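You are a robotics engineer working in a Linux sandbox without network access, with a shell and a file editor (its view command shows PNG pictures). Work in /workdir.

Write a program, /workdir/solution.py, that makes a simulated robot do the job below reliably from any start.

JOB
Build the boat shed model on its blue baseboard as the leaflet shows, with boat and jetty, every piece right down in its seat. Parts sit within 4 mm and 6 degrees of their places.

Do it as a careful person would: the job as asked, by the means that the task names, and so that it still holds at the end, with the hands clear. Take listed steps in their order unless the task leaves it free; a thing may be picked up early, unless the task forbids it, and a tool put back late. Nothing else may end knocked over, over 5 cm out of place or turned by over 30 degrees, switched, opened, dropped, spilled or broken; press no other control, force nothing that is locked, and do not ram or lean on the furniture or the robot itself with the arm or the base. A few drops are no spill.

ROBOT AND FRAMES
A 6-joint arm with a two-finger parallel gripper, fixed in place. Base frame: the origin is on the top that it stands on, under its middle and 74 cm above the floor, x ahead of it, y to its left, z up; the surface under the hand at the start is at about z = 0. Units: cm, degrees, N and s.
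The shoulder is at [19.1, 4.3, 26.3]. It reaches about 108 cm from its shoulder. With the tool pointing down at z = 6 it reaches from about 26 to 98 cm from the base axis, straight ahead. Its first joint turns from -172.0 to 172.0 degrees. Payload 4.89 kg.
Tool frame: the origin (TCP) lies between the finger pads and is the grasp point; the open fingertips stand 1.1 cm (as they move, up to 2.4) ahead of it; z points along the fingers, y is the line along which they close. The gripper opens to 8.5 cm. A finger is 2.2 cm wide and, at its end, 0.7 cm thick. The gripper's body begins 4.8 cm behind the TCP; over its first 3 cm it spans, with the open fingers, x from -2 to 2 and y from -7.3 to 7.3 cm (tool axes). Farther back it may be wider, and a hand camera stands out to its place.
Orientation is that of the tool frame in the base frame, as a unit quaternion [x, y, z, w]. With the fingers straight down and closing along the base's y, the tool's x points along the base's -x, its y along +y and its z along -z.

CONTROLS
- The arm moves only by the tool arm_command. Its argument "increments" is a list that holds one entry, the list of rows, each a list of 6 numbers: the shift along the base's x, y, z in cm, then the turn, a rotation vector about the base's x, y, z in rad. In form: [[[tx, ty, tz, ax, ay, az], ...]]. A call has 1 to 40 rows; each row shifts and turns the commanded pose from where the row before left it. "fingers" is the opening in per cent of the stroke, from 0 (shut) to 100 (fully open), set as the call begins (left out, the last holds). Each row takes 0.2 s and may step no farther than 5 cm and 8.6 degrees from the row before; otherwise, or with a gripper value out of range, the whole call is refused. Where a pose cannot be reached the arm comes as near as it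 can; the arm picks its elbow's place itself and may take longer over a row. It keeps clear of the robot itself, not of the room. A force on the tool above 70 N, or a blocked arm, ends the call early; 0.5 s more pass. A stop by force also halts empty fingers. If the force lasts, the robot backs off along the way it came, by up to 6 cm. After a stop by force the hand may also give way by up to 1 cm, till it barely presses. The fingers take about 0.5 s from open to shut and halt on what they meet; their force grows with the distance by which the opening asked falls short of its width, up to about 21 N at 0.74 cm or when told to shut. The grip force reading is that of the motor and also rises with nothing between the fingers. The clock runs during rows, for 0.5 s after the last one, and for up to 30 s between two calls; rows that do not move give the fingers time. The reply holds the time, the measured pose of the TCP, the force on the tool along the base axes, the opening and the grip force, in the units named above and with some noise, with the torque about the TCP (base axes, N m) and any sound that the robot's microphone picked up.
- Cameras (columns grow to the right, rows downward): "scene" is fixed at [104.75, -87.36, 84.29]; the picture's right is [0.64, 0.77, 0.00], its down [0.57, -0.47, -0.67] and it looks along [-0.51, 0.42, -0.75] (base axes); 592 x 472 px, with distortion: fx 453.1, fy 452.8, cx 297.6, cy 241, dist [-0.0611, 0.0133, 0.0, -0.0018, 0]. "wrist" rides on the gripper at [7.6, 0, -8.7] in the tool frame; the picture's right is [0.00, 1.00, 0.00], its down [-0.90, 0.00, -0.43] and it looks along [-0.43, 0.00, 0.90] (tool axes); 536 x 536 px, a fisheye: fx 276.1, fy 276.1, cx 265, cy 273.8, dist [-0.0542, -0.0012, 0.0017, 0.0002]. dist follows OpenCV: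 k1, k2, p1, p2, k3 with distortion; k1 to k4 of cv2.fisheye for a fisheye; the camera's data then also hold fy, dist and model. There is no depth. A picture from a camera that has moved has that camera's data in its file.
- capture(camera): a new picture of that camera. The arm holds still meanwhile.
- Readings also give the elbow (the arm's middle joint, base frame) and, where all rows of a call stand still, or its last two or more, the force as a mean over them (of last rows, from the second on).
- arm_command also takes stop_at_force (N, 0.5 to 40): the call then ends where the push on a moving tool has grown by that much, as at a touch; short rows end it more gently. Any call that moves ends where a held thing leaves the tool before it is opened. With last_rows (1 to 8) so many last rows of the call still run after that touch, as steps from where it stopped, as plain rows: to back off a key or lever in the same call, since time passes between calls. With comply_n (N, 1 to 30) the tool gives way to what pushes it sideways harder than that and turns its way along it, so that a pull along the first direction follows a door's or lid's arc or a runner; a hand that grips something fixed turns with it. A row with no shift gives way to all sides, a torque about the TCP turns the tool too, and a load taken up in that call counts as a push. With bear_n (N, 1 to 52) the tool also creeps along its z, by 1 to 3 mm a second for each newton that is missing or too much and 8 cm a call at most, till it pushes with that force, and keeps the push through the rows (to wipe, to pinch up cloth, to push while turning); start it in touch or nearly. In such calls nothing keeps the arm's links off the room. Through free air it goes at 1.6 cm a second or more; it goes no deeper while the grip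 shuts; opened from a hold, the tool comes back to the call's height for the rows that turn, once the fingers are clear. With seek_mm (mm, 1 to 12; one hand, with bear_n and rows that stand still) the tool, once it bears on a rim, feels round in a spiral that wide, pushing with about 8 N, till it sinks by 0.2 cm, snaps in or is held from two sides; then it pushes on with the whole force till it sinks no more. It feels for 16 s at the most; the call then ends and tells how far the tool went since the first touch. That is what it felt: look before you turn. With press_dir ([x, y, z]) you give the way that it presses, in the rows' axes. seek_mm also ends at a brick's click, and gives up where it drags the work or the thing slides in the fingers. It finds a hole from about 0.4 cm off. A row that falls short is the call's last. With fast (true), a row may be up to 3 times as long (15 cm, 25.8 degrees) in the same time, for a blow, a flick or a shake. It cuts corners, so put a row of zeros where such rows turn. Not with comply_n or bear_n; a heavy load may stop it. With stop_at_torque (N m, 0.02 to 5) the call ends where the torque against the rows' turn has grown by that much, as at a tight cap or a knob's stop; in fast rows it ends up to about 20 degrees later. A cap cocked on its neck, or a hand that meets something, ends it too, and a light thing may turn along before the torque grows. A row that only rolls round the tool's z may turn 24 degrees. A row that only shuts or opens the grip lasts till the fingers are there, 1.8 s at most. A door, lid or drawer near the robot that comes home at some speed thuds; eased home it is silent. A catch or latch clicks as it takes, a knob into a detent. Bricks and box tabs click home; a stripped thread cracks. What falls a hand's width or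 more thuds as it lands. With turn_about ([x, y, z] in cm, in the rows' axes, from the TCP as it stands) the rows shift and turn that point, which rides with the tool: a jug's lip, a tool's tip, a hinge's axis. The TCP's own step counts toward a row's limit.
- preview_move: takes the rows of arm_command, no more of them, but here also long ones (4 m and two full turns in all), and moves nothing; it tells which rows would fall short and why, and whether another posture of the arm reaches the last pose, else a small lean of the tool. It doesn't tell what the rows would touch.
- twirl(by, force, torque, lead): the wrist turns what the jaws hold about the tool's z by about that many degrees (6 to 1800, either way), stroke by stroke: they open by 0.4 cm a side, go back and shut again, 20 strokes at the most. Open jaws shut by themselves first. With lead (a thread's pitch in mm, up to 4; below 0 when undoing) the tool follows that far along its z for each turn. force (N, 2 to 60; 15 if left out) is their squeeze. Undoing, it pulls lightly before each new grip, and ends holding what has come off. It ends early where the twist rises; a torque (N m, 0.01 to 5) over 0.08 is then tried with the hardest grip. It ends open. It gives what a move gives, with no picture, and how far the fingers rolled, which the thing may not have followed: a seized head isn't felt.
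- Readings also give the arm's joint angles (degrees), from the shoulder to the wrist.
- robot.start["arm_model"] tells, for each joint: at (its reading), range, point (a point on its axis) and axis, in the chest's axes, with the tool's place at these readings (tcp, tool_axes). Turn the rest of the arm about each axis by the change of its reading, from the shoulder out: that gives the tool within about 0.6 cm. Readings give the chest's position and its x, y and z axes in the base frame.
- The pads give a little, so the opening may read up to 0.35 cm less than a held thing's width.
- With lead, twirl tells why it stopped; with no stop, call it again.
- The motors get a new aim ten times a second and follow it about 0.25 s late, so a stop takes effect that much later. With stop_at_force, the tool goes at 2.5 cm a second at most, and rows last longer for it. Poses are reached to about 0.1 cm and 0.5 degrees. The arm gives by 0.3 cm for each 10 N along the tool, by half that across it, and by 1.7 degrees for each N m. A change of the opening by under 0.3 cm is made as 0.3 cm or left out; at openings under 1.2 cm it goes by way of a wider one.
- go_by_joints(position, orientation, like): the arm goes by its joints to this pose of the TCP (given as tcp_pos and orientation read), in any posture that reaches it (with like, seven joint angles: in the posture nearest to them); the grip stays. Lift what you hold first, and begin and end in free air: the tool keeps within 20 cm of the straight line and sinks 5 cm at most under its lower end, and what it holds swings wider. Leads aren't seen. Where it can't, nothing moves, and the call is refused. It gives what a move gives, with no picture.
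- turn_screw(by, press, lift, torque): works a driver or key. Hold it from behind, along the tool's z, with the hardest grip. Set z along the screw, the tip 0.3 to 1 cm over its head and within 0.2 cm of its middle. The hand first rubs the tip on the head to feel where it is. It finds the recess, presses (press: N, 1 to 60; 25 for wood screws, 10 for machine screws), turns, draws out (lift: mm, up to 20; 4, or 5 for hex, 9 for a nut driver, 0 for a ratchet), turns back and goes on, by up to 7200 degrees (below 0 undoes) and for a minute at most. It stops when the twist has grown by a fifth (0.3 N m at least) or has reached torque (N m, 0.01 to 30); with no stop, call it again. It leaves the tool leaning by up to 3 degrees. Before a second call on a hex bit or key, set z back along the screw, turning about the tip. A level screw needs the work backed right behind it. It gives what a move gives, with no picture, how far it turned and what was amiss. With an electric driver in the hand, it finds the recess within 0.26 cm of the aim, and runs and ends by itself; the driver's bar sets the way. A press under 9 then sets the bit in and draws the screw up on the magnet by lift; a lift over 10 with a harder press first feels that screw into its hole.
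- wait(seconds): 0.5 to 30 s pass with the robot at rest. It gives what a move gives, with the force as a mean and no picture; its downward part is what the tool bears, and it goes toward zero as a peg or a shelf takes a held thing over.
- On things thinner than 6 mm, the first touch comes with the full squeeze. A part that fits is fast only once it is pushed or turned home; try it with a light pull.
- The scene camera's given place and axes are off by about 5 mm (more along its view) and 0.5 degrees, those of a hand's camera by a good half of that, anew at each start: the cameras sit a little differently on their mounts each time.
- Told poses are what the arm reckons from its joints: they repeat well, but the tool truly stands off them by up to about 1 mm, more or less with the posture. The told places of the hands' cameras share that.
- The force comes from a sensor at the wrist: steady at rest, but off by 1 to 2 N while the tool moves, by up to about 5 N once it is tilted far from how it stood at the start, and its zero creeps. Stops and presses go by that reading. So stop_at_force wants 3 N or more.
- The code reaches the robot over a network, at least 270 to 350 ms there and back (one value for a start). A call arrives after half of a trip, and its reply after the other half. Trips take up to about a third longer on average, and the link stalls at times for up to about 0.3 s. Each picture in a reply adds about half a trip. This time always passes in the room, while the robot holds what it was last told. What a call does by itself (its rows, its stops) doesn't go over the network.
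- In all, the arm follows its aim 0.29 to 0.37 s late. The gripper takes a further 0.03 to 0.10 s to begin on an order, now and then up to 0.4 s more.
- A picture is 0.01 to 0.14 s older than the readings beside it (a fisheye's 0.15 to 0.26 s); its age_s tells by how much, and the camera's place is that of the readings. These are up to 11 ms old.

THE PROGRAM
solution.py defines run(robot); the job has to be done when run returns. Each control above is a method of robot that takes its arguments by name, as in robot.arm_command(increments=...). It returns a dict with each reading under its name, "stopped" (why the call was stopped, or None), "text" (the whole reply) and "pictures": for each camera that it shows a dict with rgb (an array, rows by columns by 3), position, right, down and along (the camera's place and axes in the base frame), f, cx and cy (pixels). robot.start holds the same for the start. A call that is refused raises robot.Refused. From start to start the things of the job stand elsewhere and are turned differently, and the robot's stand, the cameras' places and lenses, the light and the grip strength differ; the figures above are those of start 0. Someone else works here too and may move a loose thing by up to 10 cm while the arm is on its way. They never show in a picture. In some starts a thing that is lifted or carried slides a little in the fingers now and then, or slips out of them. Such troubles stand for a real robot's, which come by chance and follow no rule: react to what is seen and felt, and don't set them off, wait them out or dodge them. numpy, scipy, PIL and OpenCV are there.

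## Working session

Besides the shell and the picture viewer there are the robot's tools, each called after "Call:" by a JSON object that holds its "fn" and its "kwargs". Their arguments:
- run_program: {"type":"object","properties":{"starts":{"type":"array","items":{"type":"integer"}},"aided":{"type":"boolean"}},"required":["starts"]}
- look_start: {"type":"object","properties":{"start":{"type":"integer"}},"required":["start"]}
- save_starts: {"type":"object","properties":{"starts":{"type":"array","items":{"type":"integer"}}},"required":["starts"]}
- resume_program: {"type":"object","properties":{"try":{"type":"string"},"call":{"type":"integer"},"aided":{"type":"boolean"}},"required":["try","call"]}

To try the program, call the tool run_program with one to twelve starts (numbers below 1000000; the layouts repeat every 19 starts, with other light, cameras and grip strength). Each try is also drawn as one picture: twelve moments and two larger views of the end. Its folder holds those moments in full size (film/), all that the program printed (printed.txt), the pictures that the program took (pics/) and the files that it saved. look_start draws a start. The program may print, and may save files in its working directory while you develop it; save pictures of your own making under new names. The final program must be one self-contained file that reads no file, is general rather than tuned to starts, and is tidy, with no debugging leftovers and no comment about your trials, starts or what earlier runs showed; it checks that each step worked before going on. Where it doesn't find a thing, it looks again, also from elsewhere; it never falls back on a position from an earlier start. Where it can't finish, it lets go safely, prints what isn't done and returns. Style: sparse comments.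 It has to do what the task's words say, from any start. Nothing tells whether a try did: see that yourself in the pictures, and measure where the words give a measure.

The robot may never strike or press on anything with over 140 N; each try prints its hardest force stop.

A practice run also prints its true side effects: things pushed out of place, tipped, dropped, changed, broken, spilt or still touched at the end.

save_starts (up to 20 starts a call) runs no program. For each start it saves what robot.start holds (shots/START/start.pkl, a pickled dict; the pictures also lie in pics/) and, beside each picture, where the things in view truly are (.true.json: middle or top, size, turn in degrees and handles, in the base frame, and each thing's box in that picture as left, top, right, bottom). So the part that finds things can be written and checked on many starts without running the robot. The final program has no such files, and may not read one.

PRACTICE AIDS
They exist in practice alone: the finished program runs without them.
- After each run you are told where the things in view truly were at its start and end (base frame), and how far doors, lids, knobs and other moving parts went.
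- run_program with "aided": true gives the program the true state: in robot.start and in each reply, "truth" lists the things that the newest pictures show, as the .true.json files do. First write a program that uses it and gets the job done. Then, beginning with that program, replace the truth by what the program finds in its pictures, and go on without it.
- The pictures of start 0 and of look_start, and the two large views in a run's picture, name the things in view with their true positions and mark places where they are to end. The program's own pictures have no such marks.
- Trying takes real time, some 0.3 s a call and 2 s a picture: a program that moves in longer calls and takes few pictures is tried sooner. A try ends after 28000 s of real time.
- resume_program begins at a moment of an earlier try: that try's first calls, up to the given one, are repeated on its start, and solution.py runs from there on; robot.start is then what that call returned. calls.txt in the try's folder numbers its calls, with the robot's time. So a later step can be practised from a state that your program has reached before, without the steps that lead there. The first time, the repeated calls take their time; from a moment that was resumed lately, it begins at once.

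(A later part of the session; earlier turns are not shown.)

```bash
cd /workdir && cat src/e_kit.py src/f_job.py; cat exp/dbg.py exp/e3.py build.sh lg.sh
```

```text
# ---------------------------------------------------------------- kinds of parts, their grips and the leaflet's steps
# A colour is a range of each of the three channels of View.tint.

BLUE = (-0.08, 0.02), (0.16, 0.28), (0.0, 0.75)
PINE = (0.24, 0.33), (-0.26, -0.08), (-0.8, 0.6)
TAN = (0.32, 0.43), (-0.45, -0.14), (-1.2, 0.6)
RED = (0.6, 1.3), (-0.15, 0.12), (-2.3, -0.1)
WHITE = (0.12, 0.2), (0.0, 0.14), (0.1, 1.1)
TEAK = (0.37, 0.62), (-0.3, 0.0), (-1.2, 0.35)
WALNUT = (0.26, 0.48), (-0.25, 0.06), (-2.1, 0.1)
GROUND = (-0.08, 0.06), (-0.06, 0.28), (-0.7, 0.75)
BOARD_MARKS = [(BLUE, np.array([(0, 0, 3)] + [(x, y, 3) for x in (-13.5, -7, 7, 13.5) for y in (-9.3, -5, 0, 5, 9.3)]))]


class Grip:
    """A tool pose in a part's frame. A firm grip is good for seating the part, any other only for carrying it."""

    def __init__(self, centre, past, width, cost, flip, pitch=0.0, roll=0.0, skew=0.0, firm=True):
        tool = at(*centre) @ turned(EX, roll) @ turned(EY, pitch) @ upright((0, 0, 0), flip + skew)
        self.tool = backed(tool, tip_ahead(width) - past)
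        self.width, self.firm, self.square = width, firm, not (roll or skew)
        self.cost = cost + abs(pitch) / 15 + abs(roll) / 3 + abs(skew) / 2
        self.desc = (centre, past, flip, pitch, roll, skew)  #D


def plain_grips(width, *places):
    return [Grip((x, 0, z), 0, width, cost + (0.4 if x * (90 - flip) < 0 else 0), flip, pitch)
            for x, z, cost in places for flip in (0, 180) for pitch in (0, -12, 12)]


def boat_grips():
    grips = []
    for x, flip, pitch, roll, skew in itertools.product(
            (-0.9, -2.2, 0.3, -3.4), (0, 180), range(-40, 41, 5), (0, -6, 6, -12, 12), (0, -8, 8)):
        low = 0.5 + 1.1 * np.sin(np.radians(abs(pitch))) + 2.2 * np.sin(np.radians(abs(roll)))
        past = (1.7 - low) / np.cos(np.radians(pitch))
        firm = not (roll or skew) and x > -3 and abs(pitch) <= 15
        grips.append(Grip((x, 0, 1.7), past, 3.8, abs(x + 0.9) / 3, flip, pitch, roll, skew, firm))
    return grips


def jetty_grips():
    grips = []
    for x, flip, pitch, roll, skew in itertools.product(
            (0, -1.8, 1.8, -3.6, 3.6, -5.2, 5.2), (0, 180), range(-36, 37, 6), range(-25, 26, 5), (0, -8, 8)):
        past = 1.0 + 1.4 * np.sin(np.radians(abs(roll)))
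        firm = not (roll or skew) and abs(x) < 2 and abs(pitch) <= 15
        grips.append(Grip((x, 0, 3.4), past, 3.2, abs(x) / 3, flip, pitch, roll, skew, firm))
    return grips


class Kind:
    """A kind of part: how it looks, how it is stored (foot, rack) and how it goes in (keys, entry)."""

    def __init__(self, name, shape, colour, grips, keys, entry, levels, foot=0.0, rack=None, period=180):
        self.name, self.shape, self.colour = name, shape, colour
        self.grips = sorted(grips, key=lambda g: g.cost)
        self.keys, self.entry = np.array(keys, float), entry
        self.foot, self.period = foot, period
        self.turns = [at(yaw=yaw) for yaw in range(0, 360, period)]
        self.rack = rack and Shape([box(-rack[0], rack[0], -rack[1], rack[1], -foot, rack[2] - foot)], creases=False)
        pts = np.array(list(itertools.product(np.arange(-12, 12.1, 0.25), np.arange(-2, 2.1, 0.25), levels)))
        pts = pts[shape.depth(pts) > 0.22]
        self.inside = spread_out(pts, 24)


def spread_out(pts, most):
    chosen = [pts[np.linalg.norm(pts[:, :2], axis=1).argmin()]]
    away = np.linalg.norm(pts - chosen[0], axis=1)
    while len(chosen) < most and away.max() > 0.8:
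        chosen.append(pts[away.argmax()])
        away = np.minimum(away, np.linalg.norm(pts - chosen[-1], axis=1))
    return np.array(chosen)


def both_ends(x, z=0.0):
    return [(-x, 0, z), (x, 0, z)]


SOCKET_DEPTH = 1.6
BEAM_LEVEL = 9.6 - SOCKET_DEPTH
TRUSS_LEVEL = BEAM_LEVEL + 1.2
WALL_GRIPS = plain_grips(0.6, (0, 6.0, 0), (-1.5, 6.0, 1), (1.5, 6.0, 1))

jetty = Kind("jetty", JETTY, TEAK, jetty_grips(), both_ends(5), 1.2, (3.5,))
rowing_boat = Kind("boat", BOAT, WHITE, boat_grips(), both_ends(2.5), 0.7, (2.0,), period=360)
door_wall = Kind("door wall", DOOR_WALL, RED, WALL_GRIPS, both_ends(3), 1.2, (2.6, 8.0), 0.5, (6.5, 2.8, 1.5))
window_wall = Kind("window wall", WINDOW_WALL, RED, WALL_GRIPS, both_ends(3), 1.2, (2.6, 8.0), 0.5, (6.5, 2.8, 1.5))
post = Kind("post", POST, PINE, plain_grips(1.4, (0, 7.2, 0), (0, 8.1, 1)), both_ends(0.7), SOCKET_DEPTH,
            (2.6, 4.6, 6.6, 9.1), 0.4, (2.8, 2.8, 1.8), period=90)
beam = Kind("beam", BEAM, TAN, plain_grips(1.8, *[(x, 0.25, abs(x) / 3) for x in (0, -2, 2, -4, 4)]),
            both_ends(10), 2.0, (0.9,))
roof_truss = Kind("truss", TRUSS, PINE, plain_grips(1.4, (0, 3.4, 0), (0, 4.2, 1)), both_ends(6), 0.8,
                  (0.9, 2.4, 3.9, 5.4), 0.4, (9.8, 3.0, 0.8))
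roof_purlin = Kind("purlin", PURLIN, WALNUT,
                   plain_grips(1.2, *[(x, 0.35, abs(x) / 3) for x in (-2.6, 2.6, -4, 4, -5.5, 5.5, -7, 7)]),
                   both_ends(10), 1.8, (1.5,))

# Seats in the baseboard's frame, in the leaflet's order.
STEPS = ([(jetty, at(6.2, -7.4, -1.2)), (rowing_boat, at(2.95, 2.5, 0)), (door_wall, at(-10, 2.5, -1.2, 90))]
         + [(window_wall, at(x, 8.5, -1.2)) for x in (-5, 5)]
         + [(post, at(x, y, -SOCKET_DEPTH)) for x, y in SOCKETS]
         + [(beam, at(0, y, BEAM_LEVEL)) for y in (8.5, -3.5)]
         + [(roof_truss, at(x, 2.5, TRUSS_LEVEL, 90)) for x in (-10, 0, 10)]
         + [(roof_purlin, at(0, 2.5 + y, TRUSS_LEVEL + z)) for y, z in ((4.6, 2.6), (-4.6, 2.6), (0, 5.5))])
KINDS = [roof_truss, beam, roof_purlin, door_wall, window_wall, post, jetty, rowing_boat]


# ---------------------------------------------------------------- the job

class Failed(Exception):
    pass


class Part:
    def __init__(self, kind, pose):
        self.kind, self.pose, self.seat = kind, pose, None

    @property
    def middle(self):
        return apply(self.pose, self.kind.shape.middle)


def around(pos, radius):
    return pos[:2] - radius, pos[:2] + radius


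class Builder:
    def __init__(self, robot):
        self.arm = Arm(robot)
        self.board = None
        self.parts, self.racks = [], []
        self.held, self.hold = None, None

    # -------- what is where

    def bodies(self, without=None):
        for part in self.parts:
            if part.seat is not None:
                part.pose = self.board @ part.seat
        if self.held:
            self.held.pose = self.arm.pose @ self.hold
        return [(p.kind.shape, p.pose) for p in self.parts if p is not without]

    def fixtures(self):
        return self.racks + ([] if self.board is None else [(BOARD, self.board)])

    def room(self, without=None):
        return Room(self.arm, self.bodies(without or self.held) + self.fixtures())

    def loose(self, kind):
        return [p for p in self.parts if p.kind is kind and p.seat is None]

    def wanted(self, kind):
        return sum(k is kind for k, _ in STEPS) - sum(p.kind is kind for p in self.parts)

    # -------- getting about

    def travel(self, goal, gap=None):
        arm = self.arm
        load = apply(self.hold, self.held.kind.shape.skin) if self.held else None
        poses = self.room().route(goal, max(arm.gap, gap or 0), load)
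        if poses is None:
            raise Failed("no clear way for the hand")
        return arm.follow(poses, gap=gap)

    def vantage(self, pos, height, turn):
        """A pose over a place with the camera's side turned away from the robot's by turn; it leans to reach far."""
        out = self.arm.outward(pos)
        for lean in range(0, 31, 5):
            rot = spin(np.cross(out, EZ) * np.radians(lean)) @ upright((0, 0, 0), heading(out) + 180 + turn)[:3, :3]
            pose = frame(rot, (pos[0], pos[1], height))
            if self.arm.posture(pose)[1] > 20:
                break
        return self.arm.drawn_in(pose, 20)

    def look_from(self, pos, height, turn):
        self.travel(self.vantage(pos, height, turn), None if self.held else 8.5)
        return self.arm.look()

    # -------- finding the baseboard

    def board_in(self, view, area):
        others = self.bodies() if self.held else []
        for _, x, y, yaw in spot([view], BOARD_MARKS, area, 1, step=0.5):
            fits = [Fit([view], BOARD, at(x, y, 3, yaw + turn), (2, 2, 0.5, 0.6, 0.6, 4), span=(1.6, 1.6, 0.3, 0, 0, 4))
                    for turn in (0, 180)]
            best = max(fits, key=lambda f: f.score)
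            if best.score > 0.7 and best.count > 300:
                return at(*best.pose[:2, 3], 3, yaw_of(best.pose))

    def find_board(self):
        arm = self.arm
        first = heading(arm.outward(arm.pose[:3, 3]))
        for turn in (0, 35, 70, -35):
            seen = spot([arm.look_scene()], BOARD_MARKS, around(arm.shoulder, 105), 1, step=0.5)
            places = [np.array([x, y, 0]) for merit, x, y, _ in seen if merit > 0.45]
            for place in places + [arm.shoulder + apply(at(yaw=first + turn), (55, 0, 0))]:
                board = self.board_in(self.look_from(place, 36, 0), around(arm.pose[:3, 3], 40))
                if board is not None:
                    return board
        raise Failed("the baseboard was not found")

    def calibrate(self):
        arm, views = self.arm, []
        self.board = self.find_board()
        for turn, pitch in ((-125, 0), (-45, 22), (40, -12), (125, 10)):
            self.travel(self.vantage(self.board[:3, 3], 18, turn) @ turned(EY, pitch))
            views.append(arm.look())
        self.board, rms = calibrate(views, BOARD, self.board, arm.mount)
        log('calib', self.board, rms, offset(np.eye(4), arm.mount))  #D

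    # -------- finding parts

    def tinted(self, views, kind, pose, others):
        seen, right = np.sum([v.share(kind.colour, apply(pose, kind.inside), others) for v in views], 0)
        return right / max(seen, 3)

    def detect(self, views, kind, area):
        """Adds the parts of a kind that the views show and that are not known yet."""
        marks = [(kind.colour, kind.inside + EZ * kind.foot)]
        if kind is rowing_boat:
            marks.append((GROUND, np.array([(x, y, kind.foot) for x in (-5, 0, 5) for y in (-4.5, 4.5)])))
        slim = kind is post
        turns = (0, 30, 60) if slim else range(0, kind.period, 180)
        guesses = [[at(x, y, kind.foot, yaw + turn) for turn in turns]
                   for _, x, y, yaw in spot(views, marks, area, len(self.loose(kind)) + self.wanted(kind) + 4)]
        while self.wanted(kind):
            others, fits = self.bodies() + self.fixtures(), []
            for poses in guesses:
                free = [p for p in poses if not self.taken(kind, p)]
                tries = [Fit(views, kind.shape, p, (1, 1, 0.05, 0.2, 0.2, 10), others,
                             (0.8, 0.8, 0, 0, 0, 15 if slim else 5)) for p in free]
                fits += sorted(tries, key=lambda f: -f.score)[:1]
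            known = len(self.parts)
            for fit in sorted(fits, key=lambda f: -f.score):
                tint = self.tinted(views, kind, fit.pose, others)
                if fit.score > 0.5: log('  cand', kind.name, fit.pose, fit.score, fit.count, fit.support[:2], tint)  #D
                if (fit.score > 0.62 and fit.count > 150 and fit.support[:2].min() > 0.45 and tint > 0.5
                        and self.wanted(kind) and not self.taken(kind, fit.pose)):
                    self.parts.append(Part(kind, at(*fit.pose[:2, 3], kind.foot, yaw_of(fit.pose))))
                    if kind.rack:
                        self.racks.append((kind.rack, self.parts[-1].pose))
                    log('found', kind.name, fit.pose, fit.score)  #D
            if len(self.parts) == known:
                break

    def taken(self, kind, pose):
        pts = apply(pose, kind.inside)
        return any((shape.depth(apply(inv(where), pts)) > -0.6).mean() > 0.3
                   for shape, where in self.bodies() + [(BOARD, self.board)])

    def survey(self):
        arm, views = self.arm, []
        bearing = heading(arm.outward(self.board[:3, 3]))
        rounds = (((34, 22, 90), (36, -6, -50), (58, 18, 80), (78, 14, 60), (96, 14, 140), (96, -4, -140), (78, -6, -70)),
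                  ((88, 4, -110), (70, 4, 0), (46, 6, 130), (40, 28, 20)),
                  ((50, -25, -90), (75, -22, -120), (100, -18, 150), (100, 25, -150), (70, 30, 120)))
        for stations in rounds:
            for radius, aside, turn in stations:
                place = arm.shoulder + apply(at(yaw=bearing + aside), (radius, 0, 0))
                views.append(self.look_from(place, 28, turn))
            for kind in KINDS:
                if self.wanted(kind):
                    self.detect(views, kind, around(self.board[:3, 3], 62))
            if not any(map(self.wanted, KINDS)):
                return

    # -------- picking

    def opening(self, room, tool, width):
        """The widest opening with which the hand can come down to this grip, or None."""
        if not all(self.arm.reaches(p) for p in (tool, shifted(tool, EZ * 5))):
            return None
        if room.admits(tool, width, 0.2):
            return next((width + extra for extra in (2.2, 1.3, 0.7) if room.admits(tool, width + extra, 0.2)), None)

    def targets(self, room, kind, hold, width, seat):
        """The seat's equivalent turns that the hand can serve while it holds the part that way."""
        for turn in kind.turns:
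            tool = self.board @ seat @ turn @ inv(hold)
            if self.arm.reaches(tool, 20) and room.admits(tool, width + 0.6, 0.2):
                yield seat @ turn

    def plan(self, part, seat):
        """A tool pose and opening to take the part with, and whether it can go straight to its seat from there."""
        kind, room, plans = part.kind, self.room(part), []
        for grip in kind.grips:
            if plans and grip.cost > min(plans, key=lambda p: p[0])[0]:
                break
            for turn in kind.turns[:max(1, len(kind.turns) // 2)]:
                tool = part.pose @ turn @ grip.tool
                gap = self.opening(room, tool, grip.width)
                if gap:
                    direct = grip.firm and any(True for _ in self.targets(room, kind, inv(grip.tool), grip.width, seat))
                    awkward = abs(self.arm.posture(tool)[2]) / 900 + (0.3 if gap < grip.width + 1 else 0)
                    plans.append((grip.cost + awkward + (0 if direct else 3), turn, grip, gap, direct))
        if not plans:
            raise Failed(f"the {kind.name} lies where the hand cannot take it")
        return min(plans, key=lambda p: p[0])[1:]

    def hover(self, part, tool):
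        top = apply(part.pose, part.kind.shape.corners)[:, 2].max()
        room = self.room()
        for rise in np.arange(max(0.0, top + 4.0 - tool[2, 3]), 25):
            pose = self.arm.drawn_in(shifted(tool, EZ * rise))
            if room.admits(pose, 6.0, 0.8):
                break
        return pose

    def refit(self, part, views):
        kind, others = part.kind, self.bodies(part) + self.fixtures()
        fit = Fit(views, kind.shape, part.pose, (1, 1, 0.04, 0.15, 0.15, 6), others, (1.0, 1.0, 0, 0, 0, 5))
        tint = self.tinted(views, kind, fit.pose, others)
        log('refit', kind.name, inv(part.pose) @ fit.pose, fit.score, fit.count, fit.support, tint)  #D
        if fit.score > 0.55 and fit.count > 40 and fit.support[:2].min() > 0.35 and tint > 0.4:
            part.pose = fit.pose
            return True

    def pick(self, part, seat):
        arm = self.arm
        turn, grip, gap, direct = self.plan(part, seat)
        log('plan', part.kind.name, grip.desc, gap, direct)  #D
        self.travel(self.hover(part, part.pose @ turn @ grip.tool), 6.0)
        if not self.refit(part, [arm.look()]):
            raise Failed("lost")
        part.pose = part.pose @ turn
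        tool = part.pose @ grip.tool
        arm.go(arm.drawn_in(raised(tool, arm.pose[2, 3])), gap=gap, rest=3)
        arm.go(shifted(tool, EZ * 0.1), step=0.5, stop_at_force=8)
        arm.trim(tool, np.array([(0, 0, 2.0)]))
        hold = inv(arm.pose) @ part.pose
        arm.grip(0)
        log('gripped', arm.gap, arm.force, inv(grip.tool) @ inv(hold))  #D
        if abs(arm.gap - grip.width) > 0.4:
            raise Failed("missed")
        if grip.square:
            seen = inv(hold)
            hold = inv(frame(grip.tool[:3, :3], (seen[0, 3], 0, seen[2, 3])))
        self.held, self.hold, self.width = part, hold, arm.gap
        arm.slide(EZ * 3.0, 0.5)
        return direct

    # -------- seating

    def check_hold(self, view):
        part = self.held
        pivot = self.arm.pose @ at(z=tip_ahead(self.width) - 1)
        others = self.bodies(part) + [(BOARD, self.board)]
        fit = Fit([view], part.kind.shape, part.pose, (0.1, 0.05, 0.08, 0.3, 1.0, 0.4), others,
                  (0.3, 0.1, 0.3, 0, 2, 0), pivot)
        log('  hold', offset(pivot, fit.pose @ inv(part.pose) @ pivot) * (1, 1, 1, 57, 57, 57), fit.score, fit.count, fit.support)  #D
        if fit.score > 0.5:
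            self.hold = inv(self.arm.pose) @ fit.pose

    def check_board(self, view, span=(0.8, 0.8, 0, 0, 0, 2)):
        level = at(*self.board[:2, 3], 3, yaw_of(self.board))
        fit = Fit([view], BOARD, level, (1, 1, 0.1, 0.15, 0.15, 2), self.bodies(), span)
        log('  board', inv(self.board) @ fit.pose, fit.score, fit.count, fit.support)  #D
        if fit.score > 0.6:
            self.board = fit.pose
            return True

    def over(self, seat, height):
        return self.board @ at(z=height) @ seat @ inv(self.hold)

    def left(self, seat):
        """The held part's key points relative to their places in the seat, in the baseboard's axes."""
        keys = self.held.kind.keys
        return apply(inv(self.board) @ self.arm.pose @ self.hold, keys) - apply(seat, keys)

    def aim(self, seat, height):
        view = self.arm.look()
        self.check_hold(view)
        if not self.check_board(view):
            raise Failed("board lost")
        self.arm.trim(self.over(seat, height), apply(self.hold, self.held.kind.keys))
        log('  aimed', self.left(seat).ravel())  #D

    def insert(self, seat):
        arm, part = self.arm, self.held
        kind = part.kind
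        seats = list(self.targets(self.room(), kind, self.hold, self.width, seat)) or [seat @ t for t in kind.turns]
        seat = min(seats, key=lambda s: abs(arm.posture(self.over(s, 0))[2]))
        self.travel(self.over(seat, kind.entry + 2.0))
        self.aim(seat, kind.entry + 0.5)
        self.aim(seat, kind.entry + 0.5)
        for force in (4, 10, 20):
            arm.slide(-EZ * (self.left(seat)[:, 2].mean() + 1.2), 0.1, stop_at_force=force)
            log('  down', force, self.left(seat).ravel(), arm.force, arm.last['text'][-100:] if 'ound' in arm.last['text'] else '')  #D
            if self.left(seat)[:, 2].mean() > kind.entry - 0.3:
                arm.command([STILL] * 4, bear_n=10, seek_mm=3)
                log('  seek', self.left(seat).ravel(), arm.force, arm.last['text'])  #D
        self.check_hold(arm.look())
        log('  seated', self.left(seat).ravel(), arm.force)  #D
        self.release()
        part.seat = seat
        view = arm.look()
        self.check_board(view)
        fit = Fit([view], kind.shape, self.board @ seat, (0.3, 0.3, 0.5, 1, 1, 2), self.bodies(part) + [(BOARD, self.board)], (0.3, 0.3, 0.8, 0, 0, 1))
        log('  after', inv(self.board) @ fit.pose, fit.score)  #D

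    def release(self):
        arm, part = self.arm, self.held
        self.bodies()
        arm.grip(self.width + 0.9)
        self.held = None
        top = apply(part.pose, part.kind.shape.corners)[:, 2].max()
        arm.slide(EZ * (top + 4.0 - arm.pose[2, 3]), 1.0, rest=2)

    def stage(self):
        """Sets the held part down on a free stretch of the baseboard, to take it anew."""
        arm, part = self.arm, self.held
        room = self.room()
        places = [self.board @ at(x, y, 0, yaw) for x, y in ((-7, -7), (-3, 5.8)) for yaw in (0, 180)]
        for place in places:
            tool = place @ inv(self.hold)
            if arm.reaches(tool, 20) and room.admits(tool, self.width + 1, 0.2):
                break
        self.travel(shifted(tool, EZ * 3))
        view = arm.look()
        self.check_hold(view)
        arm.go(shifted(place @ inv(self.hold), EZ * 1))
        arm.slide(-EZ * 2, 0.1, stop_at_force=3)
        log('staged', inv(self.board) @ arm.pose @ self.hold)  #D
        self.release()
        part.pose = at(*part.pose[:2, 3], 3, yaw_of(part.pose))

    def fit_part(self, kind, seat):
        for _ in range(3):
            part = min(self.loose(kind), key=lambda p: np.linalg.norm(p.middle - self.board[:3, 3]))
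            if self.pick(part, seat):
                return self.insert(seat)
            self.stage()

    def build(self):
        self.calibrate()
        self.survey()
        for kind, seat in STEPS:
            self.fit_part(kind, seat)


import time as _time
np.set_printoptions(precision=2,suppress=True,linewidth=200)
_t0=_time.time(); _logf=open('log.txt','w'); _arm=[]
def desc(m): return '[%.2f %.2f %.2f | yaw %.1f tilt %.1f %.1f]'%(*m[:3,3],yaw_of(m),*np.degrees(m[:2,2]))
def log(*a):
    a=[('%.2f'%x if isinstance(x,(float,np.floating)) else desc(x) if isinstance(x,np.ndarray) and x.shape==(4,4) else x) for x in a]
    print('%4.0f'%(_time.time()-_t0),'#%d'%_calls[0],*a,file=_logf,flush=True)
_calls=[0]
class Counted:
    def __init__(s,r): s.r=r; s.start=r.start; s.Refused=r.Refused; s.truth=r.start.get('truth')
    def __getattr__(s,n):
        def f(**k):
            _calls[0]+=1; o=getattr(s.r,n)(**k)
            if 'truth' in o and n=='capture': s.truth=o['truth']
            return o
        return f


import pickle,traceback
def run(robot):
    robot=Counted(robot); b=Builder(robot); a=b.arm; L=[]
    look=a.look
    def look2():
        v=look(); L.append((a.pose,a.gap)); return v
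    a.look=look2
    try:
        b.calibrate(); b.survey()
        # probe the boat
        boat=b.loose(rowing_boat)[0]
        t=boat.pose@upright((-1.5,0,8),0)
        if not a.reaches(t): t=boat.pose@upright((-1.5,0,8),180)
        b.travel(t,6.0); b.refit(boat,[a.look()]); a.grip(0)
        for x,y in ((-1.55,0),(.35,0)):
            q=boat.pose@at(x,y,5.4); a.go(frame(t[:3,:3],q[:3,3]))
            a.slide(-EZ*3,.1,stop_at_force=3); log('probe',x,y,a.pose[2,3]-tip_ahead(0),a.force); a.slide(EZ*3,1)
        for kind,seat in STEPS:
            try: b.fit_part(kind,seat)
            except Failed as e:
                log('FAILED',e)
                if b.held: break
    except Exception: traceback.print_exc()
    pickle.dump((L,a.mount,b.board),open('log.pkl','wb'))
#!/bin/bash
# ./build.sh [exp files] : dev build with logging ; ./build.sh final : stripped build
cd /workdir
if [ "$1" = final ]; then cat src/*.py | grep -v '#D$' > solution.py; else cat src/*.py exp/dbg.py $@ > solution.py; fi
python3 -m py_compile solution.py
#!/bin/bash
# compact log: lg.sh run from to
grep -a '^ *[0-9]* #' $1/log.txt | grep -av 'cand\|found\|stopped stopped in row [0-9]*: the force on the tool changed' | awk -v a=${2:-0} -v b=${3:-99999} '{n=substr($2,2)+0; if(n>=a&&n<=b){$1="";print}}' | sed 's/; the commanded.*//; s/time_s.*//' | cut -c1-${4:-130}
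```

```bash
cd /workdir && ./lg.sh runs/008_start8 215 | head -90; cat t13.py; cat exp/e4.py; ls runs runs/008_start8 runs/009*
```

```text
 #215 aimed [ 0.03 -0. 2.03 0.03 -0.01 2.04]
 #216 down 4 [-0.02 0.01 -0.42 -0.02 0.01 -0.41] [ 1.1 -0.5 1.4]
 #217 down 10 [-0.04 0.02 -0.41 -0.04 0.02 -0.41] [ 0.5 -0.6 1.1]
 #218 down 20 [-0.05 0.04 -0.42 -0.05 0.03 -0.41] [-0.6 -0.2 2.2]
 #219 hold [-0.02 0.02 0.03 -0.37 1.03 -0.01] 0.95 117 [0.92 0.94 0.92 0.98 0.91 0.99]
 #219 seated [ 0.08 -0.03 -0.45 0.08 -0.04 -0.42] [-0.6 -0.2 2.2]
 #222 board [-0.01 -0.01 0.01 | yaw -0.0 tilt -0.0 -0.1] 0.95 323 [0.97 0.96 0.95 0.94 0.99 0.97]
 #222 after [0.12 -3.48 -2.17 | yaw -0.6 tilt -0.7 -0.3] 1.00
 #222 plan post ((0, 0, 7.2), 0, 0, 0, 0.0, 0.0) 3.60 True
 #224 refit post [0.04 0.03 0.01 | yaw 0.4 tilt -0.2 -0.0] 0.88 187 [0.92 0.99 1. 1. 0.99 0.87] 1.00
 #228 gripped 1.40 [-0.3 -0.1 0.5] [0.04 -0.10 -0.07 | yaw -0.2 tilt 0.2 0.5]
 #231 hold [ 0. 0.02 -0.03 0.32 -0.58 0.05] 0.99 148 [1. 0.98 1. 1. 1. 1. ]
 #231 board [0.04 -0.01 -0.02 | yaw 0.0 tilt 0.1 -0.0] 0.94 183 [0.95 0.98 0.9 0.91 0.86 0.95]
 #232 aimed [-0.07 0.06 2.04 -0.07 0.05 2.04]
 #233 hold [ 0. -0. -0.01 -0.02 -0.02 0.03] 0.98 148 [1. 0.97 1. 1. 1. 1. ]
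 #233 board [-0.02 0.01 -0.00 | yaw -0.0 tilt 0.1 0.0] 0.96 166 [0.96 0.97 0.93 0.93 0.93 0.95]
 #234 aimed [ 0.06 -0.02 2.06 0.06 -0.02 2.08]
 #235 down 4 [ 0. 0. -0.4 0. 0.01 -0.39] [-0.3 -0.2 0.9]
 #236 down 10 [-0.02 0.01 -0.4 -0.02 0.01 -0.39] [-0.5 -0.5 1.4]
 #237 down 20 [-0.07 0.01 -0.41 -0.07 0.01 -0.4 ] [0. 0.9 1.4]
 #238 hold [-0.01 -0.03 0.01 -0.23 0.8 0.08] 0.97 115 [0.99 0.97 0.99 0.98 0.99 0.98]
 #238 seated [ 0.03 0.01 -0.43 0.03 0.01 -0.4 ] [0. 0.9 1.4]
 #241 board [0.03 0.01 0.00 | yaw -0.0 tilt -0.1 -0.1] 0.93 195 [0.95 0.97 0.88 0.89 0.83 0.93]
 #241 after [10.03 -3.49 -2.01 | yaw -0.3 tilt -0.1 -0.1] 1.00
 #241 plan beam ((0, 0, 0.25), 0, 0, 0, 0.0, 0.0) 4.00 True
 #243 refit beam [-0.05 -0.02 0.02 | yaw -0.1 tilt -0.1 0.0] 1.00 238 [1. 1. 1. 1. 1. 1.] 0.96
 #247 gripped 1.78 [-0.1 0.4 0.5] [0.04 0.01 -0.01 | yaw 0.0 tilt 0.2 0.1]
 #250 hold [-0.04 0. -0.02 -0.01 -0.15 0. ] 0.99 171 [1. 1. 1. 1. 1. 1.]
 #250 board [-0.02 -0.01 -0.01 | yaw -0.0 tilt 0.0 0.0] 0.99 141 [0.99 0.97 0.99 0.99 1. 0.99]
 #251 aimed [ 0.05 0.1 2.95 0.04 -0.02 3.09]
 #252 hold [-0.03 -0.01 -0.03 -0.01 3.97 0.04] 0.99 193 [0.99 0.99 1. 1. 1. 0.98]
 #252 board [0.01 0.02 0.00 | yaw 0.0 tilt -0.0 -0.0] 0.98 143 [0.98 0.97 0.99 0.99 1. 0.98]
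 #253 aimed [-0.12 -0.02 2.61 -0.13 -0.01 2.34]
 #254 down 4 [-0.07 0.02 2.65 -0.07 0.08 2.34] [-0.3 0. 1.3]
 #255 stopped stopped in row 4: it sank and bears again, or is held from two sides
 #255 seek [-0.3 0.26 1.84 -0.3 -0.02 1.92] [ 1.1 -0.5 0.9] 
 #256 down 10 [-0.3 0.3 1.84 -0.3 0.01 1.87] [ 1.3 -0.1 1.4]
 #257 seek [-0.18 0.47 1.79 -0.2 -0.34 1.71] [ 4. -4.3 8.3] 
 #258 down 20 [-0.32 0.4 -0.35 -0.33 -0.14 -0.53] [ 3.5 -1.8 23.4]
 #259 hold [-0.19 0.11 -0.05 -0.01 -1.46 -0.08] 0.17 162 [0.15 0.11 0.11 0.19 0.09 0.15]
 #259 seated [-0.32 0.4 -0.35 -0.33 -0.14 -0.53] [ 3.5 -1.8 23.4]
 #262 board [-0.02 -0.06 -0.01 | yaw -0.0 tilt 0.0 0.0] 0.91 126 [0.86 0.93 0.95 0.96 0.97 0.87]
 #262 after [0.00 8.71 8.91 | yaw 0.6 tilt 0.5 -0.2] 0.49
 #262 plan beam ((0, 0, 0.25), 0, 0, 0, 0.0, 0.0) 4.00 True
 #264 refit beam [-0.07 -0.08 0.02 | yaw -0.0 tilt -0.1 0.0] 1.00 238 [1. 1. 1. 1. 1. 1.] 0.96
 #268 gripped 1.78 [-0.2 -0.1 1.3] [0.02 -0.02 0.00 | yaw -0.2 tilt -0.1 -0.0]
 #271 hold [-0.03 0.03 0.01 -0.01 -0.06 0.28] 0.99 173 [0.93 0.99 0.99 1. 0.98 0.98]
 #271 board [0.02 0.04 0.02 | yaw 0.0 tilt -0.1 0.1] 0.93 274 [0.97 0.94 0.92 0.9 0.96 0.95]
 #272 aimed [-0.01 -0.08 2.65 -0.01 0.01 2.52]
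 #273 hold [-0.01 -0.03 0. -0.01 0.2 -0.14] 0.99 172 [1. 0.99 1. 0.99 1. 1. ]
 #273 board [-0.03 0.02 0.02 | yaw 0.0 tilt 0.0 -0.0] 0.94 273 [0.97 0.95 0.93 0.92 0.97 0.97]
 #274 aimed [-0. 0.02 2.28 -0. 0.01 2.5 ]
 #275 down 4 [-0.12 0.03 -0.64 -0.12 0.03 -0.42] [-0.1 -0.5 1.6]
 #276 down 10 [-0.13 0.08 -0.64 -0.13 0.07 -0.42] [-0.5 -0.5 1.3]
 #277 down 20 [-0.16 0.06 -0.63 -0.16 0.05 -0.5 ] [-0.7 0.6 17. ]
 #278 hold [-0.02 0. -0.03 -0.02 0.01 0. ] 0.96 160 [0.88 0.97 0.9 0.98 0.98 0.96]
 #278 seated [-0.18 0.05 -0.61 -0.18 0.05 -0.48] [-0.7 0.6 17. ]
 #281 board [0.01 -0.03 -0.03 | yaw -0.0 tilt -0.0 -0.1] 0.94 267 [0.96 0.95 0.94 0.92 0.97 0.96]
 #281 after [-0.04 -3.46 7.49 | yaw -0.0 tilt -0.1 0.2] 0.98
 #281 plan truss ((0, 0, 3.4), 0, 0, 0, 0.0, 0.0) 3.60 True
 #283 refit truss [-0.01 -0.04 0.05 | yaw 0.0 tilt -0.1 -0.1] 1.00 226 [1. 1. 1. 1. 1. 1.] 0.94
 #287 gripped 1.40 [ 0.1 -0.7 0.7] [0.05 -0.03 0.01 | yaw -0.0 tilt -0.5 0.1]
 #290 hold [ 0.04 0. 0.04 0.05 -2.93 0.12] 0.49 145 [0.48 0.47 0.6 0.47 0.67 0.46]
 #290 board [0.66 0.91 0.01 | yaw 1.1 tilt 0.0 0.1] 0.33 252 [0.35 0.29 0.35 0.32 0.34 0.32]
 #290 FAILED board lost
from dev import *
L=pickle.load(open('runs/009_start8/steps.pkl','rb'))
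class R: pass
r=R(); r.start=pickle.load(open('shots/8/start.pkl','rb')); a=Arm(r)
def joints(p):
    first,top,knee,end=a._wrist(p); f,b,l=a.posture(p)
    fw=np.array([np.cos(first),np.sin(first),0]); side=np.cross(EZ,fw)
    el=np.arctan2(end[2],end@fw); br=np.radians(b)
    sh=90-np.degrees(el+np.arctan2(a.fore*np.sin(br),a.upper+a.fore*np.cos(br)))
    o=top-knee; w1=sh+b+np.degrees(np.arctan2(o[2],o@fw)); w2=np.degrees(np.arccos(-p[:3,2]@side))
    return np.array([f,sh,b,w1,w2,l])
print(joints(a.pose),r.start['joint angles'])
C=L[0][1].copy(); out=[]
for k,(row,p,q,q2) in enumerate(L):
    C=frame(spin(row[3:])@C[:3,:3],C[:3,3]+row[:3])
    out.append(np.r_[joints(C),joints(p),joints(q)])
out=np.array(out)
for k in list(range(0,16))+list(range(44,50)): print(k,'move',(out[k,12:]-out[k,6:12]).round(2),'cmd-got',(out[k,:6]-out[k,12:]).round(2))
d=out[:,12:]-out[:,6:12]; res=out[:,:6]-out[:,12:]
for j in range(6): print(j,np.sort(np.abs(d[:,j]))[::6].round(2),'res',res[:,j].min().round(2),res[:,j].max().round(2))
print('---')
P0=L[0][1]; C=L[0][1].copy()
for k,(row,p,q,q2) in enumerate(L[:26]):
    C=frame(spin(row[3:])@C[:3,:3],C[:3,3]+row[:3])
    print(k,((C[:3,3]-P0[:3,3])*10).round(2),((q[:3,3]-P0[:3,3])*10).round(1),np.degrees(rotvec(q@inv(P0))).round(2),(joints(q)-joints(P0)).round(2))


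import pickle
def run(robot):
    a=Arm(robot); rng=np.random.default_rng(1); L=[]
    a.go(upright((35,-50,25),140),rest=3)
    for k in range(150):
        row=np.zeros(6)
        if k<40: row[:3]=rng.uniform(-.12,.12,3)
        elif k<80: row[3:]=np.radians(rng.uniform(-.6,.6,3))
        elif k<115: row[:3]=rng.integers(-2,3,3)*.1; row[3:]=np.radians(rng.integers(-2,3,3)*.5)
        else: row[:3]=rng.uniform(-.4,.4,3); row[3:]=np.radians(rng.uniform(-1.5,1.5,3))
        p=a.pose; a.command([row.tolist()]+[STILL]*2); q=a.pose
        if k%10==0: a.command([STILL]*3)
        L.append((row,p,q,a.pose))
    pickle.dump(L,open('steps.pkl','wb'))
runs:
002_start10
003_start10
004_start10
005_start10
006_start12
006_start16
006_start5
006_start8
007_start8
008_start8
009_start8

runs/008_start8:
calls.txt
film
film.png
log.pkl
log.txt
pics
printed.txt
solution.py

runs/009_start8:
calls.txt
film
film.png
log.txt
pics
printed.txt
solution.py
steps.pkl
```

View /workdir/start0/pics/000_scene.png

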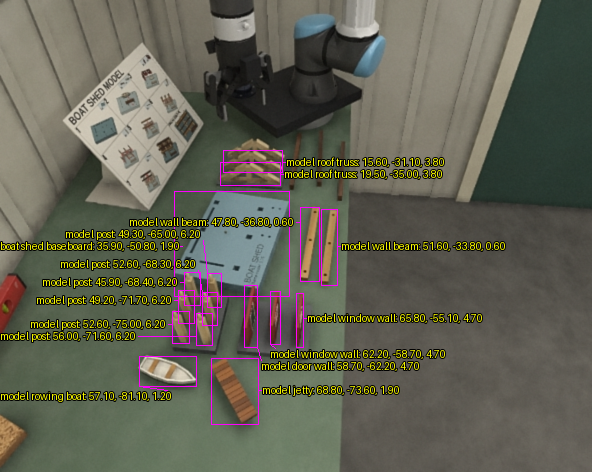

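View /workdir/runs/008_start8/film.png

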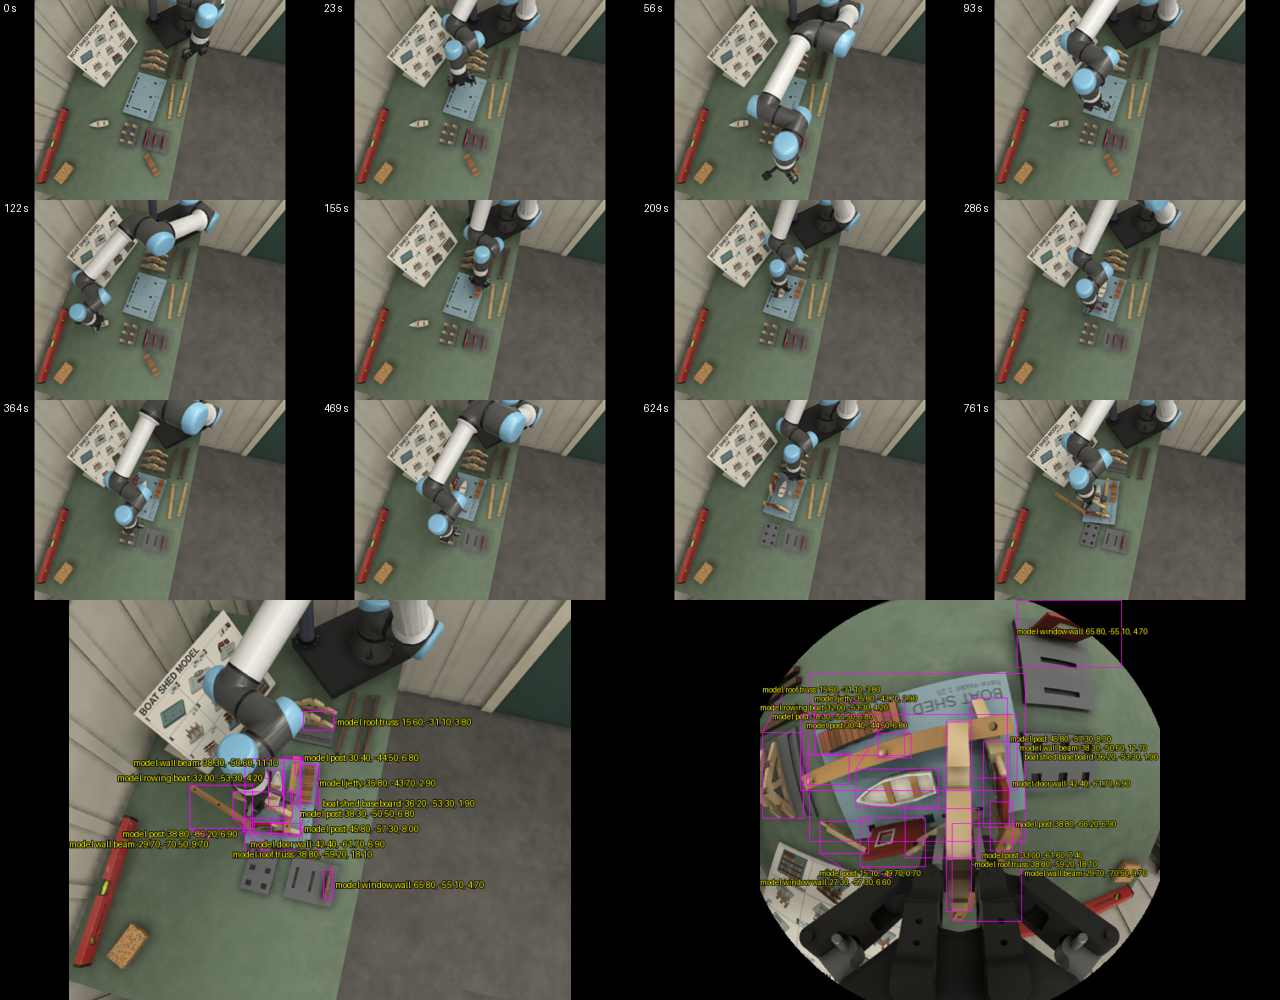

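```bash
cd /workdir && python3 t13.py; tail -20 runs/008_start8/calls.txt | cut -c1-250; cat dev.py crop.py mont.py
```

```text
[-52.567 -14.817 125.444 110.627  90.    -52.567] [-52.6, -14.8, 0.0, 125.5, 110.7, 90.0, -52.6]
0 move [ 0.09 -0.09  0.15  0.15 -0.07 -0.05] cmd-got [-0.06  0.03  0.08  0.01  0.07  0.09]
1 move [-0.    0.   -0.   -0.    0.   -0.15] cmd-got [0.03 0.08 0.09 0.23 0.09 0.17]
2 move [ 0.06  0.07 -0.09  0.05  0.09  0.2 ] cmd-got [ 0.04  0.08  0.06  0.14 -0.    0.04]
3 move [-0.1  -0.11  0.15  0.04  0.   -0.1 ] cmd-got [ 0.04  0.05  0.09  0.14 -0.    0.04]
4 move [ 0.03 -0.13  0.42  0.38 -0.07 -0.11] cmd-got [-0.01  0.11 -0.16 -0.14  0.07  0.14]
5 move [ 0.04  0.25 -0.41 -0.32 -0.02  0.18] cmd-got [-0.08 -0.04  0.16  0.19  0.09 -0.08]
6 move [-0.13 -0.07  0.    0.1   0.02 -0.13] cmd-got [-0.04  0.01  0.08 -0.    0.07 -0.04]
7 move [-0.03 -0.11 -0.07 -0.34 -0.02 -0.03] cmd-got [-0.07  0.01  0.1   0.18  0.09 -0.07]
8 move [ 0.06  0.09 -0.12 -0.03 -0.   -0.09] cmd-got [ 0.   -0.07  0.19  0.19  0.09  0.15]
9 move [-0.   -0.12  0.06  0.1   0.02  0.15] cmd-got [-0.08  0.03 -0.03 -0.09  0.07 -0.08]
10 move [-0.05  0.15 -0.24 -0.25 -0.02 -0.05] cmd-got [-0.05 -0.03  0.05  0.09  0.09 -0.05]
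11 move [ 0.06  0.04 -0.18 -0.14 -0.   -0.09] cmd-got [-0.04 -0.12  0.14  0.09  0.09  0.11]
12 move [-0.09 -0.11  0.11  0.    0.    0.06] cmd-got [-0.05 -0.08  0.13  0.12  0.09 -0.05]
13 move [-0.06 -0.19  0.09 -0.1   0.   -0.06] cmd-got [-0.09 -0.05  0.12  0.14  0.09 -0.09]
14 move [-0.06 -0.   -0.16 -0.16  0.   -0.06] cmd-got [-0.02 -0.02  0.11  0.16  0.09 -0.02]
15 move [-0.01 -0.12  0.06  0.1   0.02 -0.01] cmd-got [-0.01  0.06  0.   -0.03  0.07 -0.01]
44 move [-0.13  0.13 -0.35 -0.81  0.16 -0.64] cmd-got [ 0.04  0.08  0.07  0.21 -0.07  0.25]
45 move [ 0.18  0.23 -0.43 -0.63 -0.4  -0.44] cmd-got [-0.13 -0.01  0.22  0.36  0.3   0.2 ]
46 move [-0.    0.01 -0.02 -0.01  0.    0.61] cmd-got [-0.16  0.06  0.06  0.06  0.36  0.06]
47 move [-0.16  0.09 -0.18 -0.4   0.36  0.35] cmd-got [-0.14 -0.11  0.39  0.63  0.33  0.01]
48 move [0. 0. 0. 0. 0. 0.] cmd-got [-0.   -0.03  0.25  0.47  0.    0.4 ]
49 move [-0.03  0.03 -0.06 -0.13  0.07  0.33] cmd-got [ 0.    0.06  0.07  0.15 -0.    0.46]
0 [0.   0.   0.   0.01 0.02 0.03 0.04 0.05 0.06 0.06 0.07 0.08 0.1  0.11 0.14 0.16 0.19 0.22 0.33 0.36 0.41 0.45 0.5  0.55 0.63] res -0.27 0.05
1 [0.   0.   0.01 0.01 0.03 0.04 0.05 0.07 0.09 0.1  0.11 0.13 0.14 0.15 0.17 0.21 0.21 0.23 0.25 0.3  0.34 0.37 0.44 0.54 0.75] res -0.31 0.11
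2 [0.   0.   0.01 0.02 0.05 0.06 0.08 0.11 0.13 0.17 0.19 0.22 0.24 0.26 0.31 0.35 0.38 0.42 0.45 0.5  0.56 0.64 0.79 1.17 1.42] res -0.16 0.57
3 [0.   0.   0.01 0.03 0.05 0.07 0.1  0.11 0.15 0.2  0.24 0.26 0.37 0.47 0.53 0.63 0.7  0.81 0.86 0.96 1.06 1.12 1.48 1.74 2.16] res -0.16 0.85
4 [0.   0.   0.   0.   0.   0.   0.02 0.02 0.03 0.07 0.07 0.09 0.17 0.23 0.28 0.33 0.38 0.42 0.51 0.64 0.7  0.78 0.93 1.05 1.31] res -0.11 0.57
5 [0.   0.   0.02 0.04 0.06 0.07 0.08 0.09 0.1  0.15 0.19 0.3  0.36 0.4  0.47 0.5  0.52 0.64 0.68 0.73 0.85 0.89 1.03 1.15 1.38] res -0.29 0.46
---
0 [ 0.03  1.08 -0.85] [0.4 0.8 0. ] [-0.11  0.04  0.15] [ 0.09 -0.09  0.15  0.15 -0.07 -0.05]
1 [ 1.11  0.63 -1.04] [0.4 0.7 0. ] [0.04 0.11 0.15] [ 0.1  -0.01 -0.   -0.08 -0.09 -0.05]
2 [ 1.89  0.41 -0.92] [1.5 0.3 0.1] [0. 0. 0.] [ 0.16  0.06 -0.09 -0.03 -0.    0.16]
3 [ 0.76  1.02 -0.83] [0.4 0.7 0.1] [0. 0. 0.] [ 0.06 -0.06  0.06  0.   -0.    0.06]
4 [ 0.35  1.71 -1.3 ] [ 0.   2.2 -1.2] [-0.11  0.04  0.15] [ 0.09 -0.19  0.48  0.38 -0.07 -0.05]
5 [ 0.24  0.83 -1.53] [ 0.7  0.8 -1. ] [ 0.04  0.11 -0.  ] [ 0.13  0.06  0.07  0.06 -0.09  0.13]
6 [-0.47  0.26 -0.93] [-0.2 -0.2 -0.2] [-0.11  0.04 -0.  ] [ 0.   -0.01  0.07  0.15 -0.07  0.  ]
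7 [-1.    0.23  0.22] [-0.8  0.5  0.8] [ 0.04  0.11 -0.  ] [-0.02 -0.12  0.   -0.18 -0.09 -0.02]
8 [0.11 0.77 0.32] [-0.1  0.1  0.8] [0.04 0.11 0.15] [ 0.03 -0.03 -0.11 -0.21 -0.09 -0.11]
9 [-0.43 -0.05  1.45] [0.  0.1 1.7] [-0.11  0.04 -0.  ] [ 0.03 -0.15 -0.06 -0.11 -0.07  0.03]
10 [-0.39 -0.97  1.75] [-0.3 -0.8  1.7] [ 0.04  0.11 -0.  ] [-0.01 -0.   -0.3  -0.37 -0.09 -0.01]
11 [ 0.27 -0.7   2.75] [ 0.4 -1.2  2.5] [0.04 0.11 0.15] [ 0.04  0.04 -0.48 -0.51 -0.09 -0.1 ]
12 [-0.83 -0.63  2.65] [-0.6 -0.9  2.7] [ 0.04  0.11 -0.  ] [-0.05 -0.07 -0.37 -0.51 -0.09 -0.05]
13 [-1.88 -0.29  3.5 ] [-1.4 -0.2  3.7] [ 0.04  0.11 -0.  ] [-0.1  -0.26 -0.28 -0.61 -0.09 -0.1 ]
14 [-1.66 -0.87  4.31] [-1.8 -1.   4.7] [ 0.04  0.11 -0.  ] [-0.17 -0.26 -0.45 -0.78 -0.09 -0.17]
15 [-1.64 -0.84  4.92] [-1.8 -1.   5.6] [-0.11  0.04 -0.  ] [-0.18 -0.39 -0.38 -0.68 -0.07 -0.18]
16 [-2.48 -0.07  5.36] [-2.7 -0.6  5.8] [ 0.04  0.11 -0.  ] [-0.24 -0.43 -0.4  -0.9  -0.09 -0.24]
17 [-1.79 -0.81  6.08] [-1.6 -0.8  6.5] [ 0.04  0.11 -0.  ] [-0.14 -0.38 -0.58 -1.03 -0.09 -0.14]
18 [-2.53 -1.82  6.94] [-2.3 -1.9  7.5] [-0.11  0.04 -0.  ] [-0.25 -0.44 -0.63 -0.97 -0.07 -0.25]
19 [-1.67 -0.91  6.87] [-1.8 -0.9  7.8] [-0.11  0.04 -0.  ] [-0.17 -0.53 -0.55 -0.99 -0.07 -0.17]
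20 [-2.21 -2.1   7.22] [-2.  -1.8  7.8] [ 0.04  0.11 -0.  ] [-0.21 -0.38 -0.8  -1.25 -0.09 -0.21]
21 [-1.68 -1.29  6.7 ] [-1.5 -0.9  7.4] [-0.    0.    0.15] [-0.17 -0.46 -0.61 -1.07  0.   -0.32]
22 [-2.36 -0.96  7.43] [-1.5 -0.9  7.4] [ 0.04  0.11 -0.  ] [-0.13 -0.42 -0.68 -1.17 -0.09 -0.13]
23 [-1.25 -1.8   7.39] [-0.9 -1.4  7.5] [0.04 0.11 0.15] [-0.09 -0.33 -0.81 -1.21 -0.09 -0.24]
24 [-0.3  -1.98  7.6 ] [ 0.1 -2.1  7.5] [0.04 0.11 0.15] [-0.01 -0.19 -0.99 -1.26 -0.09 -0.16]
25 [-1.44 -1.56  8.61] [-0.9 -1.4  8.2] [-0.07  0.15 -0.  ] [-0.06 -0.41 -0.8  -1.18 -0.16 -0.06]
271 717.4 s capture
272 719.4 s arm_command
273 719.7 s capture
274 721.5 s arm_command
275 729.0 s arm_command
276 731.2 s arm_command
277 733.7 s arm_command
278 734.1 s capture
279 736.8 s arm_command
280 738.7 s arm_command
281 739.1 s capture
282 744.4 s arm_command
283 744.7 s capture
284 746.6 s arm_command
285 749.9 s arm_command
286 751.5 s arm_command
287 753.2 s arm_command
288 755.5 s arm_command
289 759.9 s arm_command
290 760.2 s capture
import json,glob,pickle,sys,os
src="".join(open(f).read() for f in sorted(glob.glob("/workdir/src/*.py")))
log=lambda *a: print(*[("%.2f"%x if isinstance(x,(float,np.floating)) else desc(x) if isinstance(x,np.ndarray) and x.shape==(4,4) else x) for x in a])
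exec(compile(src,'core','exec'))
np.set_printoptions(precision=3,suppress=True,linewidth=160)
from mont import mont
def pic(png):
    p=json.load(open(png[:-4]+'.json')); p['rgb']=cv2.imread(png)[:,:,::-1].copy(); return p
def overlay(v,items,sc=4,pad=20,others=(),gam=.75,dots=True):
    es=[Edges(v,s,p,others) for s,p in items]; es=[e for e in es if e.count]
    uv=np.vstack([e.uv for e in es]); lo=np.maximum(uv.min(0)-pad,0).astype(int); hi=np.minimum(uv.max(0)+pad,v.size).astype(int)
    im=v.img[lo[1]:hi[1],lo[0]:hi[0],::-1]; im=(255*(im/255)**gam).astype(np.uint8)
    if sc>20: sc=sc/max(im.shape[:2])
    im=cv2.resize(im,None,fx=sc,fy=sc,interpolation=cv2.INTER_CUBIC)
    for e in es if dots else ():
        f,w=e.peaks(np.zeros(e.count),1.5)
        for u,ff,ww in zip(e.uv,f,w):
            q=((u-lo+.5)*sc-.5)*16
            cv2.circle(im,(int(q[0]),int(q[1])),20,(0,255,0) if (ww>.2 and abs(ff)<.8) else (255,0,255),-1,cv2.LINE_AA,4)
    return im
def desc(m): return 'pos %s yaw %.2f tilt %s'%(np.round(m[:3,3],3),yaw_of(m),np.round(np.degrees(m[:2,2]),2))
def gridded(v,F,xr,yr,res,step=1,gam=.75):
    xs=np.arange(xr[0],xr[1],res); ys=np.arange(yr[1],yr[0],-res)
    P=apply(F,np.stack(np.broadcast_arrays(xs[None,:],ys[:,None],0.),-1)); uv=v.project(P).astype(np.float32)
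    im=cv2.remap(v.img,uv[...,0],uv[...,1],cv2.INTER_CUBIC).clip(0,255)[:,:,::-1]; im=(255*(im/255.)**gam).astype(np.uint8).copy()
    for x in np.arange(np.ceil(xr[0]),xr[1],step):
        for y in np.arange(np.ceil(yr[0]),yr[1],step):
            cv2.circle(im,(int(round((x-xr[0])/res)),int(round((yr[1]-y)/res))),1,(0,0,255) if (x%5 or y%5) else (0,255,255),-1)
        cv2.putText(im,'%g'%x,(int((x-xr[0])/res)-8,12),0,.4,(255,255,255),1)
    for y in np.arange(np.ceil(yr[0]),yr[1],step): cv2.putText(im,'%g'%y,(2,int((yr[1]-y)/res)+4),0,.4,(255,255,255),1)
    return im
XZ=frame(np.array([[1,0,0],[0,0,-1],[0,1,0.]]))
def load_views(d):
    log,mount,board=pickle.load(open(d+'/log.pkl','rb'))[:3]
    fs=sorted(glob.glob(d+'/pics/*wrist.png'))[1:]
    vs=[]
    for f,(p,g) in zip(fs,log):
        v=View(pic(f),mount,[(hand_shape(round(g,1)),p)]); v.tool=p; v.name=f[-13:-10]; vs.append(v)
    return vs,board
import sys,glob,cv2,numpy as np
from mont import mont
# crop.py run x0 y0 x1 y1 scale cols idx...   (idx = n-th wrist picture after the start picture)
d=sys.argv[1]; x0,y0,x1,y1=map(int,sys.argv[2:6]); sc=float(sys.argv[6]); cols=int(sys.argv[7])
fs=sorted(glob.glob(d+'/pics/*wrist.png'))[1:]
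calls=[int(l.split()[0]) for l in open(d+'/calls.txt') if 'capture' in l]
allp=sorted(glob.glob(d+'/pics/*.png'))[2:]
m=dict(zip(calls,allp)); ims=[]
for k in sys.argv[8:]:
    i=cv2.imread(m[int(k)])[y0:y1,x0:x1]; i=cv2.resize(i,None,fx=sc,fy=sc,interpolation=cv2.INTER_CUBIC); i=(255*(i/255.)**.8).astype(np.uint8)
    cv2.putText(i,k,(3,20),0,.7,(0,255,255),2); ims.append(i)
mont(ims,'tmp/o.png',cols)
import sys,glob,cv2,numpy as np
def mont(ims,out,cols=3):
    h=max(i.shape[0] for i in ims); w=max(i.shape[1] for i in ims)
    ims=[cv2.copyMakeBorder(i,0,h-i.shape[0],0,w-i.shape[1],0) for i in ims]
    while len(ims)%cols: ims.append(ims[0]*0)
    cv2.imwrite(out,np.vstack([np.hstack(ims[k:k+cols]) for k in range(0,len(ims),cols)]))
if __name__=='__main__':
    d,a,b=sys.argv[1],int(sys.argv[2]),int(sys.argv[3]); sc=float(sys.argv[4]) if len(sys.argv)>4 else 1; cols=int(sys.argv[5]) if len(sys.argv)>5 else 3
    fs=sorted(glob.glob(d+'/pics/*wrist.png'))[a:b]; ims=[]
    for f in fs:
        i=cv2.imread(f)[:440]; i=cv2.resize(i,None,fx=sc,fy=sc,interpolation=cv2.INTER_CUBIC); i=(255*(i/255.)**.8).astype(np.uint8)
        cv2.putText(i,f.split('/')[-1][:4],(3,20),0,.7,(0,255,255),2); ims.append(i)
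    mont(ims,'tmp/o.png',cols)
```

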